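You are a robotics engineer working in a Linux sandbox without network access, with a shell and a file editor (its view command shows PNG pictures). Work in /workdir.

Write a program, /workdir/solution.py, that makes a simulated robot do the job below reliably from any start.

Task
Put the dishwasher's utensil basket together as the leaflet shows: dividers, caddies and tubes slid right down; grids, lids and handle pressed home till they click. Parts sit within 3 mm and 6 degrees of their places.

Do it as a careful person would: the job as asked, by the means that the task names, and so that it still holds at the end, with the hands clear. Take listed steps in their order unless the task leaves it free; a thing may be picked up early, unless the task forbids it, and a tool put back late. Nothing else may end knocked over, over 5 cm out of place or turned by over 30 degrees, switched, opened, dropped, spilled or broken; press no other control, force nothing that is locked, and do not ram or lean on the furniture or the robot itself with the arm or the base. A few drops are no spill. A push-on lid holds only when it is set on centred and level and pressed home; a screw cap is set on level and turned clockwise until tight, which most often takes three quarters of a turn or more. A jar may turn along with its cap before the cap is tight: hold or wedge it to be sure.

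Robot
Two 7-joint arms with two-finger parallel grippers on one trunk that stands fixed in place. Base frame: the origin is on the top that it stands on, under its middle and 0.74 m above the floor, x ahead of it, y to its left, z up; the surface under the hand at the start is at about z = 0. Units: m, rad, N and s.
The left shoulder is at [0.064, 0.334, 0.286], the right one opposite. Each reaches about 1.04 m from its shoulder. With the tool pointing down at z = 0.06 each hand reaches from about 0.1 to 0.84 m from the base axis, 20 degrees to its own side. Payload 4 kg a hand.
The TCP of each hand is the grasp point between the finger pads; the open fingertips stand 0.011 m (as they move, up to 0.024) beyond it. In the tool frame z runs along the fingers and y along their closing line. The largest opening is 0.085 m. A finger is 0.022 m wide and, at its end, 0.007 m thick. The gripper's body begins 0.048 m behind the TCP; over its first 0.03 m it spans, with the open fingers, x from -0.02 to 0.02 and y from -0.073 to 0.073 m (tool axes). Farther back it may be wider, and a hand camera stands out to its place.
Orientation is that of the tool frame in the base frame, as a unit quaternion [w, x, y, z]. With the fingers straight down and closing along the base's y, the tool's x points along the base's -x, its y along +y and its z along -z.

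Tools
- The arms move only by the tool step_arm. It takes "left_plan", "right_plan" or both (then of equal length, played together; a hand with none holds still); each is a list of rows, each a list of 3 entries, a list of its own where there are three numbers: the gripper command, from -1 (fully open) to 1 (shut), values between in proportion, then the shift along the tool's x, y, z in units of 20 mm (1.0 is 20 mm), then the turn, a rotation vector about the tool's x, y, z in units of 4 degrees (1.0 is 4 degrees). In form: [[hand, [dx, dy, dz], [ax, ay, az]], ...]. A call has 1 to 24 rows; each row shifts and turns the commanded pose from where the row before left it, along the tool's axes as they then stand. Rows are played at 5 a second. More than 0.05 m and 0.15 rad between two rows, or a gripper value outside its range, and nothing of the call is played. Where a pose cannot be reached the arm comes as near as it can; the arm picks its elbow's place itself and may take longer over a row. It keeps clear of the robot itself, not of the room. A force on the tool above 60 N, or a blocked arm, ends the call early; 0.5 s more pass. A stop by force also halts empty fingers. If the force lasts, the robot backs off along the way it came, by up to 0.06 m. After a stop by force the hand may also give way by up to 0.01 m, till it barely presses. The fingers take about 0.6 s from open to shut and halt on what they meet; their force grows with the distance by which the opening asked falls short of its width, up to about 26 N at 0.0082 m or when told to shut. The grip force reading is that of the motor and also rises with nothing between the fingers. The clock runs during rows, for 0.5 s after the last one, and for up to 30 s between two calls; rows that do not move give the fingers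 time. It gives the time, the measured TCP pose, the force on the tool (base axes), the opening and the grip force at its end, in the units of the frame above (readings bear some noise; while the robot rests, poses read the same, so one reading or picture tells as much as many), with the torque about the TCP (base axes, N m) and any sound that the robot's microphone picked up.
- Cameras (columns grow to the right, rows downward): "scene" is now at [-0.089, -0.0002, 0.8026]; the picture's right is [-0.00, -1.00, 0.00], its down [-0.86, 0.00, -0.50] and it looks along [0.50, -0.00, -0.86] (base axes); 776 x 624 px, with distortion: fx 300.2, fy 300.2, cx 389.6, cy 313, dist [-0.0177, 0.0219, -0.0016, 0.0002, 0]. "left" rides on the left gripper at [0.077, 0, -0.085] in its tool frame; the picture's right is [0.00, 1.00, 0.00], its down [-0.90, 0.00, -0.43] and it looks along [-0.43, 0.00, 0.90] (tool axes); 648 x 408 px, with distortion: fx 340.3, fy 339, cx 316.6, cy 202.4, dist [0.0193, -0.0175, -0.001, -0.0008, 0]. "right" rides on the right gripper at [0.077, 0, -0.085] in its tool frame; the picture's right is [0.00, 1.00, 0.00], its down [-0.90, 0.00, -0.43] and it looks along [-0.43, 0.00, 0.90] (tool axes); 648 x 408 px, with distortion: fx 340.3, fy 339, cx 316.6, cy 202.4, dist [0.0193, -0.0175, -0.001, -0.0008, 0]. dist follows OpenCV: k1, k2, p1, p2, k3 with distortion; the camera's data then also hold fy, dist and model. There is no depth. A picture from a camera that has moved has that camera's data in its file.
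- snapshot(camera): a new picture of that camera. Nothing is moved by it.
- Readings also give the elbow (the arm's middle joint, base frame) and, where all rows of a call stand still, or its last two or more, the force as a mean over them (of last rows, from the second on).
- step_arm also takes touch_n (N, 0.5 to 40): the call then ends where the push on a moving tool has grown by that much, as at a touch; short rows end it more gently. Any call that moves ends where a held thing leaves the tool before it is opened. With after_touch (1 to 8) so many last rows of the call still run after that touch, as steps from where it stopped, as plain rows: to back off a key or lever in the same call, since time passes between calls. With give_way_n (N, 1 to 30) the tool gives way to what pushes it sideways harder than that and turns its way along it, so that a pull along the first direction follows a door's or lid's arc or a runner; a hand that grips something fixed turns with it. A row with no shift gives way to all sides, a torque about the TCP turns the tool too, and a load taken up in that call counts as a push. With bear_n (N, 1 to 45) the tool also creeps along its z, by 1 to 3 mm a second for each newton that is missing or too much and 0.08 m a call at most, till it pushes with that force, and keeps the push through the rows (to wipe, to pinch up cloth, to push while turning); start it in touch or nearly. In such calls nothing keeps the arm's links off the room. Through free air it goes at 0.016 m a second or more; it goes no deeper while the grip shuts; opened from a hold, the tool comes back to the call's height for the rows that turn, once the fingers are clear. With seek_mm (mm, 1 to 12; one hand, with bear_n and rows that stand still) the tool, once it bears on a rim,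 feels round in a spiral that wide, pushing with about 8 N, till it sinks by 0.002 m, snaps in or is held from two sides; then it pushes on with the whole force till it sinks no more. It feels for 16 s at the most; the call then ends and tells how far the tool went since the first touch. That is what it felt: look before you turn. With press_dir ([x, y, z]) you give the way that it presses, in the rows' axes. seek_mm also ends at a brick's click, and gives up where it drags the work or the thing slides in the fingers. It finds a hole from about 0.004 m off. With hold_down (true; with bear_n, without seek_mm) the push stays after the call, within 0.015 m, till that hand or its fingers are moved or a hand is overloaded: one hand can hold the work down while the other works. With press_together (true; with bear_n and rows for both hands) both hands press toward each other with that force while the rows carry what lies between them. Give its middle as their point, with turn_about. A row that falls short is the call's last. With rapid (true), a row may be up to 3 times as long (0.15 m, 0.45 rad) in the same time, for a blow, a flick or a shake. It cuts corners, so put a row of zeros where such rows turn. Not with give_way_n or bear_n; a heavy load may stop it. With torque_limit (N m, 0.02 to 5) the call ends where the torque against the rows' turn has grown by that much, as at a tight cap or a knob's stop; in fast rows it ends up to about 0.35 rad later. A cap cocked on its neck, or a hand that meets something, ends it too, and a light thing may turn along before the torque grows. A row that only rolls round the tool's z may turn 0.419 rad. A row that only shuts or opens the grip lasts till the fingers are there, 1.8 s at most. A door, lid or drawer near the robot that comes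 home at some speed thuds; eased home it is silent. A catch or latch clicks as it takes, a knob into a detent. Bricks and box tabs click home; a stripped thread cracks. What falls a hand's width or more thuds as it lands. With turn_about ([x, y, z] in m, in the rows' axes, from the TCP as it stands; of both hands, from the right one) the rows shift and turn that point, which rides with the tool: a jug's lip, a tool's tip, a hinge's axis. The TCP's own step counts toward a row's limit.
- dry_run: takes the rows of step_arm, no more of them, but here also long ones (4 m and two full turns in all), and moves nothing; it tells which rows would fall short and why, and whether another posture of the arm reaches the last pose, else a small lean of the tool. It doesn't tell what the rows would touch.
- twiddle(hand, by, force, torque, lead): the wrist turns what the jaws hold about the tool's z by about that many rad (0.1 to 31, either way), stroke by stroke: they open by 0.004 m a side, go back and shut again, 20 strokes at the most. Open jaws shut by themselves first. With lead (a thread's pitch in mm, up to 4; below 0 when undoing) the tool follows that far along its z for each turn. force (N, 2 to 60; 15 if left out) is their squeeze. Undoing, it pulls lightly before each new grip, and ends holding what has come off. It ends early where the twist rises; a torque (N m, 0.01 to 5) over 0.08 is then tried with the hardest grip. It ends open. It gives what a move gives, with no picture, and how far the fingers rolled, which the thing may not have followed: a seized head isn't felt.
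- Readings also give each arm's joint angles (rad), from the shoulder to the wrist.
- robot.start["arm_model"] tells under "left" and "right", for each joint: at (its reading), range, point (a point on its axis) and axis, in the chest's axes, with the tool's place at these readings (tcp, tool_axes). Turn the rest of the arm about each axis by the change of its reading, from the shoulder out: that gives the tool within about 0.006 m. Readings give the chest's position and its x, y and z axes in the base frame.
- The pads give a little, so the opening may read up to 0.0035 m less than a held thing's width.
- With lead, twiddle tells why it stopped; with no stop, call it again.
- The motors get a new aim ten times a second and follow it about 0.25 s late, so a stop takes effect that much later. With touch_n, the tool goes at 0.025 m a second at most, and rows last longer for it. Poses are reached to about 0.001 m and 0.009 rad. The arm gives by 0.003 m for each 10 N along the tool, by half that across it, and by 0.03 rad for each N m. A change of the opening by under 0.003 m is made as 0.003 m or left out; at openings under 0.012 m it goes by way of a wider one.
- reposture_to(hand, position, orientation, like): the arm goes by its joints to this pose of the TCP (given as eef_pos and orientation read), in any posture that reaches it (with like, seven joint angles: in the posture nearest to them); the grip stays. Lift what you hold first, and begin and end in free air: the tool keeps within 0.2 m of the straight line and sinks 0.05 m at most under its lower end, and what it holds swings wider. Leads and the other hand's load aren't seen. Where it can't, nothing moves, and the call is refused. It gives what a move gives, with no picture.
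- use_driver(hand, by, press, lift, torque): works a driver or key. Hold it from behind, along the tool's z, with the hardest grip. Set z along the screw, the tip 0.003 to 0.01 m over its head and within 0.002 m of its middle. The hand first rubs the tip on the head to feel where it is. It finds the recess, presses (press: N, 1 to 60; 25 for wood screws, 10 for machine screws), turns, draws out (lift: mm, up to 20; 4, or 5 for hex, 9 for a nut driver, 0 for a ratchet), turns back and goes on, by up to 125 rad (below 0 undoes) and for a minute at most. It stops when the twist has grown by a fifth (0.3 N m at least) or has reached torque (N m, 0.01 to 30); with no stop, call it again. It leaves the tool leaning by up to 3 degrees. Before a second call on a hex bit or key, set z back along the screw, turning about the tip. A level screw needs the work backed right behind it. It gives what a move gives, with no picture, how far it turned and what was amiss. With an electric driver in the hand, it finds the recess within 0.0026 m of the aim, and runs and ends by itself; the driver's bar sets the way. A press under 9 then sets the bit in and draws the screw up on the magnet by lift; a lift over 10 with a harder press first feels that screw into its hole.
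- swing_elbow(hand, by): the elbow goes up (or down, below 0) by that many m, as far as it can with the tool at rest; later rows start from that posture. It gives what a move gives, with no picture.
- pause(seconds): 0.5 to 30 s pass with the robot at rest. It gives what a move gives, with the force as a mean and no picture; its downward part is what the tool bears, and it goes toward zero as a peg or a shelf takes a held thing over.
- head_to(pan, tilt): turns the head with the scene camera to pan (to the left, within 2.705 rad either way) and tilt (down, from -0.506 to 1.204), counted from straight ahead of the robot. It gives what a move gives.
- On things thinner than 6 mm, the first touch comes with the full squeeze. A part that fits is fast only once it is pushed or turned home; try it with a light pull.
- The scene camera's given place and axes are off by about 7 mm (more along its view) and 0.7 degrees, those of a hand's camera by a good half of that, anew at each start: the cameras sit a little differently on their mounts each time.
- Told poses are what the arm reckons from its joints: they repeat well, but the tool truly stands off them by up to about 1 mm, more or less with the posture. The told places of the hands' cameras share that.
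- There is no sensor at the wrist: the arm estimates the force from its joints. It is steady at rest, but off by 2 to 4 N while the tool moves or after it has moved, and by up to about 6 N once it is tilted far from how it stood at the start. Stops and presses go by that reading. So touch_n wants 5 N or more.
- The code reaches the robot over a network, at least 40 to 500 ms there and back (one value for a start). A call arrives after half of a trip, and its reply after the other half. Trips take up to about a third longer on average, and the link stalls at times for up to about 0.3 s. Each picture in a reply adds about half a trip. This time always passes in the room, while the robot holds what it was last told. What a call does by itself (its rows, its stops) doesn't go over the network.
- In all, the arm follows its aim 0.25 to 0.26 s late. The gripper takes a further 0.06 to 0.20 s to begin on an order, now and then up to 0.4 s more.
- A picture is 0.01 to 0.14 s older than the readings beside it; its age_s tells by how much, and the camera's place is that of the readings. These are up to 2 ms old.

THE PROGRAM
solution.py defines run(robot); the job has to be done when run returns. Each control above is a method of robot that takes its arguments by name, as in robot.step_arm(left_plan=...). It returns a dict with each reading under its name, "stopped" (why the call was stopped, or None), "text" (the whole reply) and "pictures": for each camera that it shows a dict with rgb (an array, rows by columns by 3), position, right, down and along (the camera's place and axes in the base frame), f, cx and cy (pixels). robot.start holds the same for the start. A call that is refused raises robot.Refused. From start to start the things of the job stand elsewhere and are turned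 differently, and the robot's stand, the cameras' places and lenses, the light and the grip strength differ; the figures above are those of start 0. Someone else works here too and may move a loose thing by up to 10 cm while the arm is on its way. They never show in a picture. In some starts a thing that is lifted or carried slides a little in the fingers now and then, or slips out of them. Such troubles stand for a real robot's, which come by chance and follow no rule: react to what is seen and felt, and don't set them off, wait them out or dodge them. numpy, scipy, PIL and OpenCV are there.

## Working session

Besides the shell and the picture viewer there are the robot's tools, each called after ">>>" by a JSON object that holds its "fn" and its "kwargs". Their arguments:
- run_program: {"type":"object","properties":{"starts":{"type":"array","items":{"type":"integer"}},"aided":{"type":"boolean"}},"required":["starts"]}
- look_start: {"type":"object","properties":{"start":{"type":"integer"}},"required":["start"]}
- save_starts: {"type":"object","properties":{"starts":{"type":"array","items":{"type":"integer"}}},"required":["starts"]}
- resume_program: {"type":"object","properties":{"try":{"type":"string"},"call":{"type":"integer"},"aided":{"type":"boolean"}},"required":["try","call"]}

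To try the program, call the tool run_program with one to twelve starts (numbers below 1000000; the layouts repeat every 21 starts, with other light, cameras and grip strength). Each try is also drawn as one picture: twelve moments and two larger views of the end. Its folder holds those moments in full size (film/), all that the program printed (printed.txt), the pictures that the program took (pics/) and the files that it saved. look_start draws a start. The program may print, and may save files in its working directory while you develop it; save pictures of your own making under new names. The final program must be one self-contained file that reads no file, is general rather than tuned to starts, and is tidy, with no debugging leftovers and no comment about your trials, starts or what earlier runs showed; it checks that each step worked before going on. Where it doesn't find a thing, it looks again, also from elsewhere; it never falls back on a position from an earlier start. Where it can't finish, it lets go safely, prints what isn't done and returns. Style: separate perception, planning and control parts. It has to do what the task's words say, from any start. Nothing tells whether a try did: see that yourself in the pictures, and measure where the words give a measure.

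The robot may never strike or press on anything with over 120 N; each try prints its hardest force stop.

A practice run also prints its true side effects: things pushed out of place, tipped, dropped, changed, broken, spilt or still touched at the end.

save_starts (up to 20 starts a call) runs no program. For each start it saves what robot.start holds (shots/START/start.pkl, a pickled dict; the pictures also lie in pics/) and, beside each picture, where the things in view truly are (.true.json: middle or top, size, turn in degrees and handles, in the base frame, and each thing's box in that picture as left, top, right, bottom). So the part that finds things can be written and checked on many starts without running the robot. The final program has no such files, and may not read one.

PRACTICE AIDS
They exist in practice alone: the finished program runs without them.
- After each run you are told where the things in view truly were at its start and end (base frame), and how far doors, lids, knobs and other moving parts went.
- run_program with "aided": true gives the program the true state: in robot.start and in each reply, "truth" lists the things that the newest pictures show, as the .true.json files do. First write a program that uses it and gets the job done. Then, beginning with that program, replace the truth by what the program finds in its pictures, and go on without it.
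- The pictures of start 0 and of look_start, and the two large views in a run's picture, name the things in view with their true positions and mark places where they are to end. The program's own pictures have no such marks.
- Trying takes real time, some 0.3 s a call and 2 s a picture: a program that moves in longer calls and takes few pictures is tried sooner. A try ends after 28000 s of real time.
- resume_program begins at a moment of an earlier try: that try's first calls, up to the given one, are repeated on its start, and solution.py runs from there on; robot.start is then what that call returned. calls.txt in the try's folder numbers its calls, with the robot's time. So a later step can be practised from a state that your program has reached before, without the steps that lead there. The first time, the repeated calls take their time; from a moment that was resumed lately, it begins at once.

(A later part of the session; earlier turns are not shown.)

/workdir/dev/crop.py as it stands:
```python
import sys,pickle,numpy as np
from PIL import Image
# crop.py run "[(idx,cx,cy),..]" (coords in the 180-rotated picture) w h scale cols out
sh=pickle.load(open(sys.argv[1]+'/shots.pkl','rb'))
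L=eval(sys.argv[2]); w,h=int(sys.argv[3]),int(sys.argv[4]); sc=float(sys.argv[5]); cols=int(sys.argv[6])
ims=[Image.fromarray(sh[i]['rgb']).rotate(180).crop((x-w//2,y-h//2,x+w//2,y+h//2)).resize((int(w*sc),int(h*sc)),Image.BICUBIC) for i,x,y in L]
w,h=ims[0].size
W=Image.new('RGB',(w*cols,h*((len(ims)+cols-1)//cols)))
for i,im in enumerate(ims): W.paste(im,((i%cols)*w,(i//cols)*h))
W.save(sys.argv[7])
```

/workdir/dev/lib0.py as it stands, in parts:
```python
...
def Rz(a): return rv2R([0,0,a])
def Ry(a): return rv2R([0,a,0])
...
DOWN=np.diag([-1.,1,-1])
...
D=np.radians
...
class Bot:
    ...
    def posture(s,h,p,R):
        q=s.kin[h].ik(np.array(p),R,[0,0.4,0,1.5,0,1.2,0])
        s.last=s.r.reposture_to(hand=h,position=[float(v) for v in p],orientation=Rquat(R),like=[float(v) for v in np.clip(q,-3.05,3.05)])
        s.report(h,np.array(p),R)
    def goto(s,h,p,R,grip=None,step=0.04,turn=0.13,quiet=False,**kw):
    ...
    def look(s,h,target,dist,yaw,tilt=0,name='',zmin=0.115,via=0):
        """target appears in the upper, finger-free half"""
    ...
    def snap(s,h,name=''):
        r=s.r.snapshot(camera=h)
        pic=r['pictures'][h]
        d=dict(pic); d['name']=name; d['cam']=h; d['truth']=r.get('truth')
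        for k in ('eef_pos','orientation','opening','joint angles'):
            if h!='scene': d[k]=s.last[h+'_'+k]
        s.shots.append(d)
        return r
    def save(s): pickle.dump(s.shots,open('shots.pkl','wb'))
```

View /workdir/view/a.png

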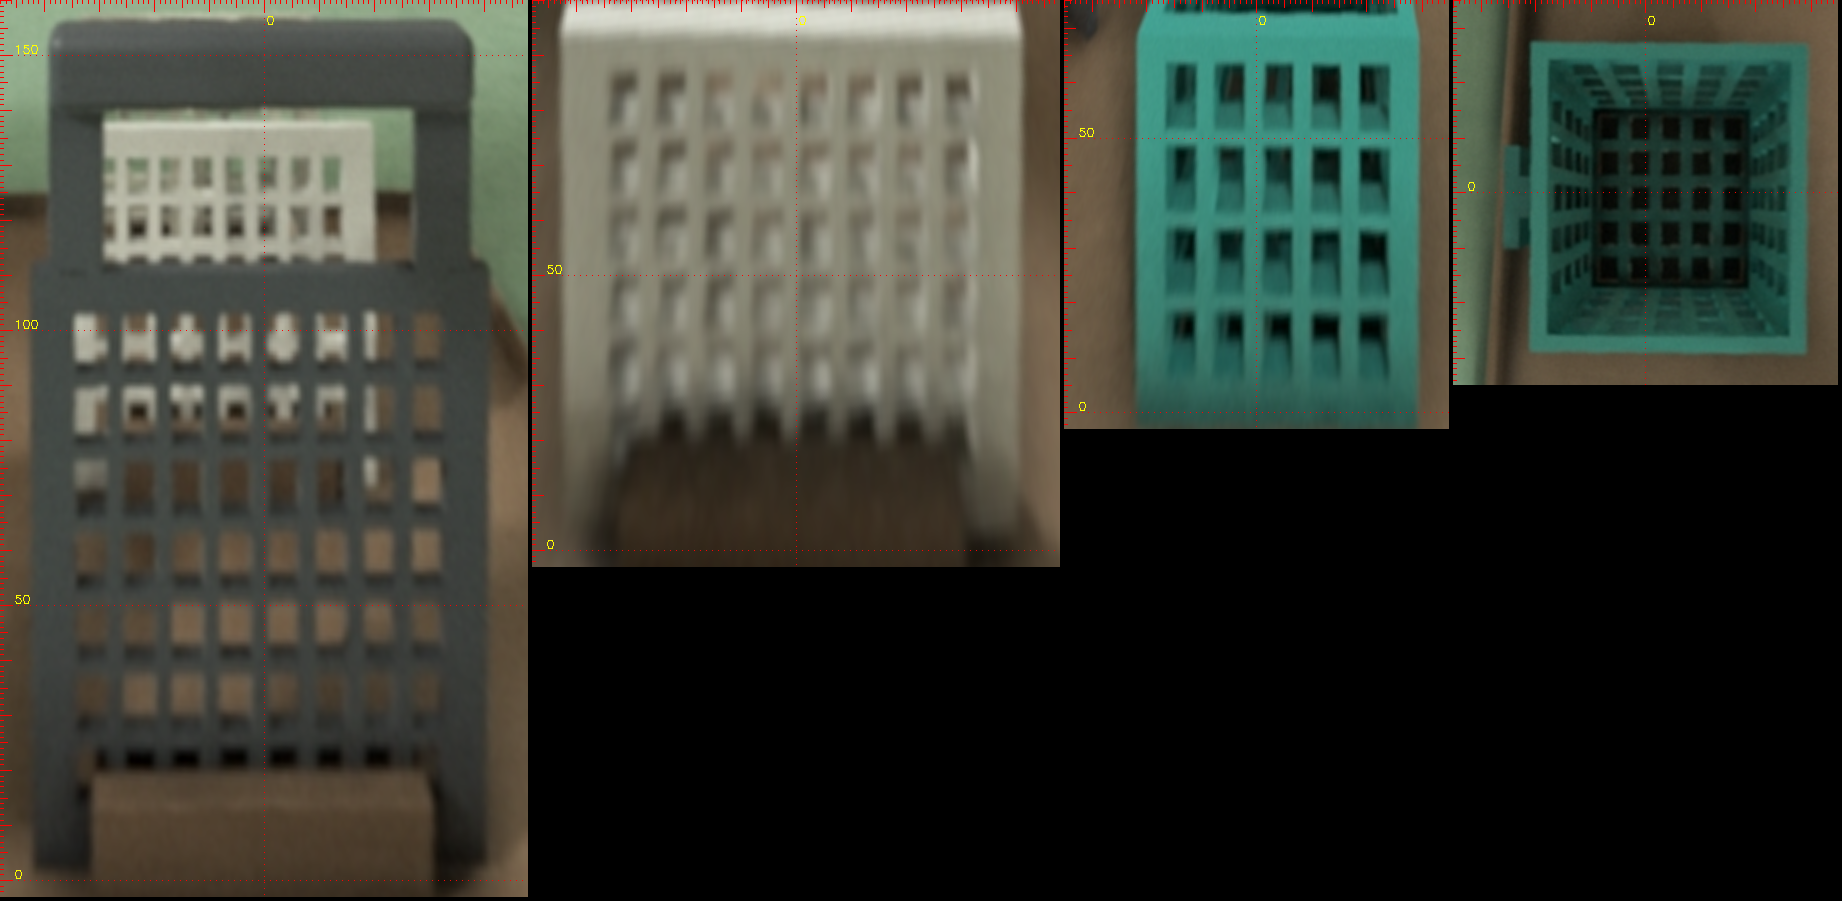

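```bash
cd /workdir; cat dev/lib0.py > solution.py; cat >> solution.py <<'E'
def run(robot):
    b=Bot(robot)
    try: explore(b)
    finally: b.save()
def grip(b,h,g):
    b.grip[h]=g
    b.last=b.r.step_arm(**{h+'_plan':[[g,[0,0,0],[0,0,0]]]*3})
    print('grip',h,g,b.last[h+'_opening'],b.last[h+'_gripper_force'],b.last['time_s'])
def present(b,h,o,c,z,yaw,g,name,hy,below,pyaws):
    R=Rz(D(yaw))@DOWN
    b.posture(h,[c[0],c[1],0.3],R)
    b.goto(h,[c[0],c[1],z+0.06],R,grip=g); b.snap(h,name+'_pre')
    b.goto(h,[c[0],c[1],z],R,step=0.02); b.snap(h,name+'_at')
    grip(b,h,1); b.snap(h,name+'_shut')
    b.goto(h,[c[0],c[1],0.3],R); b.snap(h,name+'_held')
    for k,y in enumerate(pyaws):
        P=[0.43,hy,0.31+below]
        if k==0: b.posture(h,P,Rz(D(y))@DOWN)
        else: b.goto(h,P,Rz(D(y))@DOWN)
        b.snap(o,name+'_obs')
    b.posture(h,[c[0],c[1],0.3],R)
    b.goto(h,[c[0],c[1],z+0.03],R); b.goto(h,[c[0],c[1],z+0.0005],R,step=0.01,touch_n=8)
    grip(b,h,g); b.goto(h,[c[0],c[1],0.3],R)
def explore(b):
    b.posture('left',[0.36,0.5,0.3],Rz(D(60))@DOWN)
    b.posture('right',[0.4,-0.05,0.25],Rz(D(-17))@DOWN)
    C=np.array([0.424,0.058,0.0]); ez=np.array([0,0,1.])
    H='right'
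    for yaw,t in ((-17,0),(-17,20),(-107,0),(-197,0),(-197,20),(-287,0)):
        b.look(H,C+ez*0.08,0.2,yaw,t,'basket',zmin=0.14)
    b.posture('right',[0.4,-0.25,0.3],Rz(D(-90))@DOWN)
    b.posture('left',[0.43,0.035,0.35],Rz(D(270))@Ry(-D(80))@DOWN); b.snap('scene'); 
    present(b,H,'left',[0.37,-0.202],0.039,-90,0.3,'spoon',-0.04,0.02,(-90,-135,-180))
    present(b,H,'left',[0.245,-0.202],0.05,-90,0.3,'fork',-0.04,0.02,(-90,-180)) if 0 else None
    present(b,H,'left',[0.36,-0.28],0.039,-90,0.3,'lid',-0.04,0.02,(-90,-135,-180))
    present(b,H,'left',[0.4525,-0.24],0.082,-180,0.0,'tube',-0.05,0.04,(-90,-180,-270))
    b.posture('left',[0.4,0.35,0.32],Rz(D(90))@DOWN)
    b.posture('right',[0.43,-0.05,0.35],Rz(D(90))@Ry(-D(70))@DOWN); b.snap('scene'); 
    present(b,'left',H,[0.401,0.327],0.104,171,0.3,'divider',0.06,0.06,(180,135))
    present(b,'left',H,[0.388,0.252],0.165,171,0.3,'handle',0.07,0.1,(180,135))
    present(b,'left',H,[0.2735,0.4225],0.075,84,-1,'caddy',0.06,0.05,(90,180,270))
E
```

```text
(no output)
```

>>> {"fn": "run_program", "kwargs": {"starts": [0], "aided": true}}

```text
start 0: the program ran to its end; ended at 264 s after 136 calls; force stops 0; side effects: none; picture: runs/005_start0/film.png
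truly, at the start (base frame, m): utensil basket middle [0.424, 0.058, 0.05], turned -107.0 degrees; basket divider middle [0.413, 0.401, 0.052], turned -99.0 degrees; side caddy middle [0.273, 0.426, 0.039], turned -96.0 degrees; chopstick tube middle [0.456, -0.24, 0.044], turned -180.0 degrees; basket divider middle [0.401, 0.327, 0.052], turned -99.0 degrees; side caddy middle [0.285, 0.279, 0.039], turned 145.0 degrees; chopstick tube middle [0.456, -0.32, 0.044], turned -180.0 degrees; caddy lid middle [0.36, -0.28, 0.017], turned -90.0 degrees; fork grid middle [0.245, -0.202, 0.017], turned -90.0 degrees; spoon grid middle [0.245, -0.28, 0.017], turned -90.0 degrees; caddy lid middle [0.36, -0.358, 0.017], turned -90.0 degrees; fork grid middle [0.245, -0.358, 0.017], turned -90.0 degrees; spoon grid middle [0.37, -0.202, 0.017], turned -90.0 degrees; basket handle middle [0.388, 0.252, 0.082], turned -99.0 degrees; grid tray middle [0.34, -0.28, 0.006], turned -90.0 degrees; utensil basket leaflet middle [0.64, 0.035, 0.133], turned -90.0 degrees
truly, at the end (base frame, m): utensil basket middle [0.424, 0.058, 0.05], turned -107.0 degrees; basket divider middle [0.413, 0.401, 0.052], turned -99.0 degrees; side caddy middle [0.273, 0.426, 0.039], turned -96.0 degrees; chopstick tube middle [0.448, -0.24, 0.044], turned 180.0 degrees; basket divider middle [0.401, 0.328, 0.052], turned -99.0 degrees; side caddy middle [0.285, 0.279, 0.039], turned 145.0 degrees; chopstick tube middle [0.456, -0.32, 0.044], turned 180.0 degrees; caddy lid middle [0.36, -0.276, 0.017], turned -90.0 degrees; fork grid middle [0.245, -0.202, 0.017], turned -90.0 degrees; spoon grid middle [0.245, -0.28, 0.017], turned -90.0 degrees; caddy lid middle [0.36, -0.358, 0.017], turned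 -90.0 degrees; fork grid middle [0.245, -0.358, 0.017], turned -90.0 degrees; spoon grid middle [0.369, -0.202, 0.017], turned -90.0 degrees; basket handle middle [0.389, 0.252, 0.082], turned -99.0 degrees; divider tray middle [0.342, 0.337, 0.012], turned -99.0 degrees; utensil basket leaflet middle [0.64, 0.035, 0.133], turned -90.0 degrees
.388 0.252 0.3  ] err [-0.6 -0.4  0.3] [-0.2 -0.1 -0.1] [ 0.21  0.09 -0.02  1.79 -0.    1.26 -0.07] t 203.0 [-1.9, -1.1, -0.6]
39 left [0.43 0.07 0.41] err [ 0.4 -0.3 -0.1] [ 0.1 -0.1 -0.2] [ 0.58  0.34 -0.05  1.11  0.02  1.69 -0.62] t 205.9 [-1.9, 0.0, 1.2]
40 left [0.43 0.07 0.41] err [-0.1  0.6 -0.3] [-0.2  0.2  0.1] [ 0.49  0.35 -0.19  1.11  0.06  1.69  0.12] t 208.2 [-0.3, -0.8, 0.2]
41 left [0.388 0.252 0.3  ] err [ 0.1  0.5 -0.4] [-0.1  0.1 -0.1] [ 0.22  0.09 -0.    1.79 -0.    1.26 -0.07] t 211.1 [-1.5, 0.0, -0.2]
41 left [0.388 0.252 0.195] err [0.2 0.2 0.1] [-0.1  0.  -0.1] [ 0.22  0.21 -0.01  2.02  0.    0.91 -0.07] t 212.4 [-2.1, -0.6, -0.4]
41 left [0.388 0.252 0.166] err [-0.4  0.1  0. ] [ 0.   0.  -0.1] [ 0.22  0.26 -0.01  2.07  0.    0.81 -0.08] t 214.3 [-1.8, -1.0, -0.2]
grip left 0.3 0.0296 0.0 215.8
41 left [0.388 0.252 0.3  ] err [-0.3 -0.7  0.2] [ 0.3 -0.   0.3] [ 0.22  0.09 -0.02  1.79  0.01  1.26 -0.09] t 217.5 [-1.7, -1.1, 0.8]
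41 left [0.274 0.422 0.3  ] err [-0.4 -0.3  0.2] [-0.2 -0.2  0.2] [-0.38 -0.17  0.04  2.03  0.    1.27  2.08] t 224.6 [-0.8, -0.7, 1.5]
41 left [0.274 0.422 0.135] err [-0.2  0.  -0.2] [ 0.3  0.2 -0.2] [-0.37  0.13  0.04  2.41 -0.    0.61  2.09] t 226.3 [-1.6, -0.8, 0.7]
42 left [0.274 0.422 0.075] err [0.4 0.9 0. ] [-0.3 -0.1 -0.2] [-0.45  0.33 -0.03  2.5   0.01  0.31  2.09] t 227.8 [-1.6, -0.7, 0.8]
grip left 1 0.0559 26.1 229.8
44 left [0.274 0.422 0.3  ] err [ 0.7 -1.   0.6] [0.1 0.1 0.1] [-0.45 -0.16 -0.04  2.02 -0.    1.28  2.09] t 232.1 [-2.8, -0.1, 0.2]
45 left [0.43 0.06 0.36] err [ 0.3 -0.6 -0.4] [-0.1  0.2  0.1] [ 0.6   0.35 -0.04  1.26  0.01  1.53  0.93] t 236.5 [-2.3, -1.3, 0.2]
46 left [0.43 0.06 0.36] err [-0.4  0.2 -0.1] [-0.  -0.1 -0.1] [ 0.8   0.35  0.27  1.27 -0.09  1.53 -0.55] t 240.1 [-0.8, -0.4, -0.4]
47 left [0.43 0.06 0.36] err [-0.9  0.   0.5] [-0.  -0.2 -0.2] [ 1.01  0.37  0.59  1.28 -0.2   1.55 -2.02] t 243.7 [-1.1, -0.5, 0.3]
48 left [0.274 0.422 0.3  ] err [0.1 0.1 0.1] [0.  0.  0.1] [-0.37 -0.16  0.03  2.03  0.    1.28  2.08] t 256.6 [-1.7, -0.8, 1.4]
48 left [0.274 0.422 0.105] err [ 0.2 -0.4 -0.1] [0.  0.  0.2] [-0.42  0.22 -0.02  2.46  0.01  0.46  2.07] t 258.3 [-0.7, -0.1, -0.9]
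48 left [0.274 0.422 0.076] err [-0.5  0.4  0. ] [ 0.   0.  -0.3] [-0.43  0.33 -0.02  2.5   0.02  0.31  2.08] t 260.1 [-1.3, -0.9, 1.1]
grip left -1 0.0847 0.1 261.7
48 left [0.274 0.422 0.3  ] err [ 0.  -0.8 -0.4] [ 0.2 -0.1  0.2] [-0.44 -0.17 -0.02  2.03 -0.    1.27  2.09] t 263.6 [-1.0, -2.8, 0.1]
```

```bash
cd /workdir; grep -E "grip|STOP" runs/005_start0/printed.txt; python3 -c "
import pickle
sh=pickle.load(open('runs/005_start0/shots.pkl','rb'))
print([(i,s['name']) for i,s in enumerate(sh)])"; python3 dev/crop.py runs/005_start0 "[(i,331,204) for i in (11,12,13,18,19,20,25,26,27,45,46,47)]" 280 260 1.6 4 view/a.png; python3 dev/crop.py runs/005_start0 "[(i,331,204) for i in (10,17,24,32,38,44,33,39)]" 300 408 1.3 4 view/b.png
```

```text
grip right 1 0.0061 24.4 62.1
STOP stopped in row 3 (right hand): the force on the tool changed by as much as was asked; the commanded pose now lies on the row's line, as far along as the tool got
grip right 0.3 0.03 0.0 83.3
grip right 1 0.0061 24.0 92.7
grip right 0.3 0.03 0.1 114.6
grip right 1 0.0228 25.3 127.5
grip right 0.0 0.0433 0.2 152.9
grip left 1 0.0027 20.7 177.6
grip left 0.3 0.03 0.0 193.2
grip left 1 0.0099 26.0 201.3
grip left 0.3 0.0296 0.0 215.8
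grip left 1 0.0559 26.1 229.8
grip left -1 0.0847 0.1 261.7
[(0, 'basket'), (1, 'basket'), (2, 'basket'), (3, 'basket'), (4, 'basket'), (5, 'basket'), (6, ''), (7, 'spoon_pre'), (8, 'spoon_at'), (9, 'spoon_shut'), (10, 'spoon_held'), (11, 'spoon_obs'), (12, 'spoon_obs'), (13, 'spoon_obs'), (14, 'lid_pre'), (15, 'lid_at'), (16, 'lid_shut'), (17, 'lid_held'), (18, 'lid_obs'), (19, 'lid_obs'), (20, 'lid_obs'), (21, 'tube_pre'), (22, 'tube_at'), (23, 'tube_shut'), (24, 'tube_held'), (25, 'tube_obs'), (26, 'tube_obs'), (27, 'tube_obs'), (28, ''), (29, 'divider_pre'), (30, 'divider_at'), (31, 'divider_shut'), (32, 'divider_held'), (33, 'divider_obs'), (34, 'divider_obs'), (35, 'handle_pre'), (36, 'handle_at'), (37, 'handle_shut'), (38, 'handle_held'), (39, 'handle_obs'), (40, 'handle_obs'), (41, 'caddy_pre'), (42, 'caddy_at'), (43, 'caddy_shut'), (44, 'caddy_held'), (45, 'caddy_obs'), (46, 'caddy_obs'), (47, 'caddy_obs')]
```

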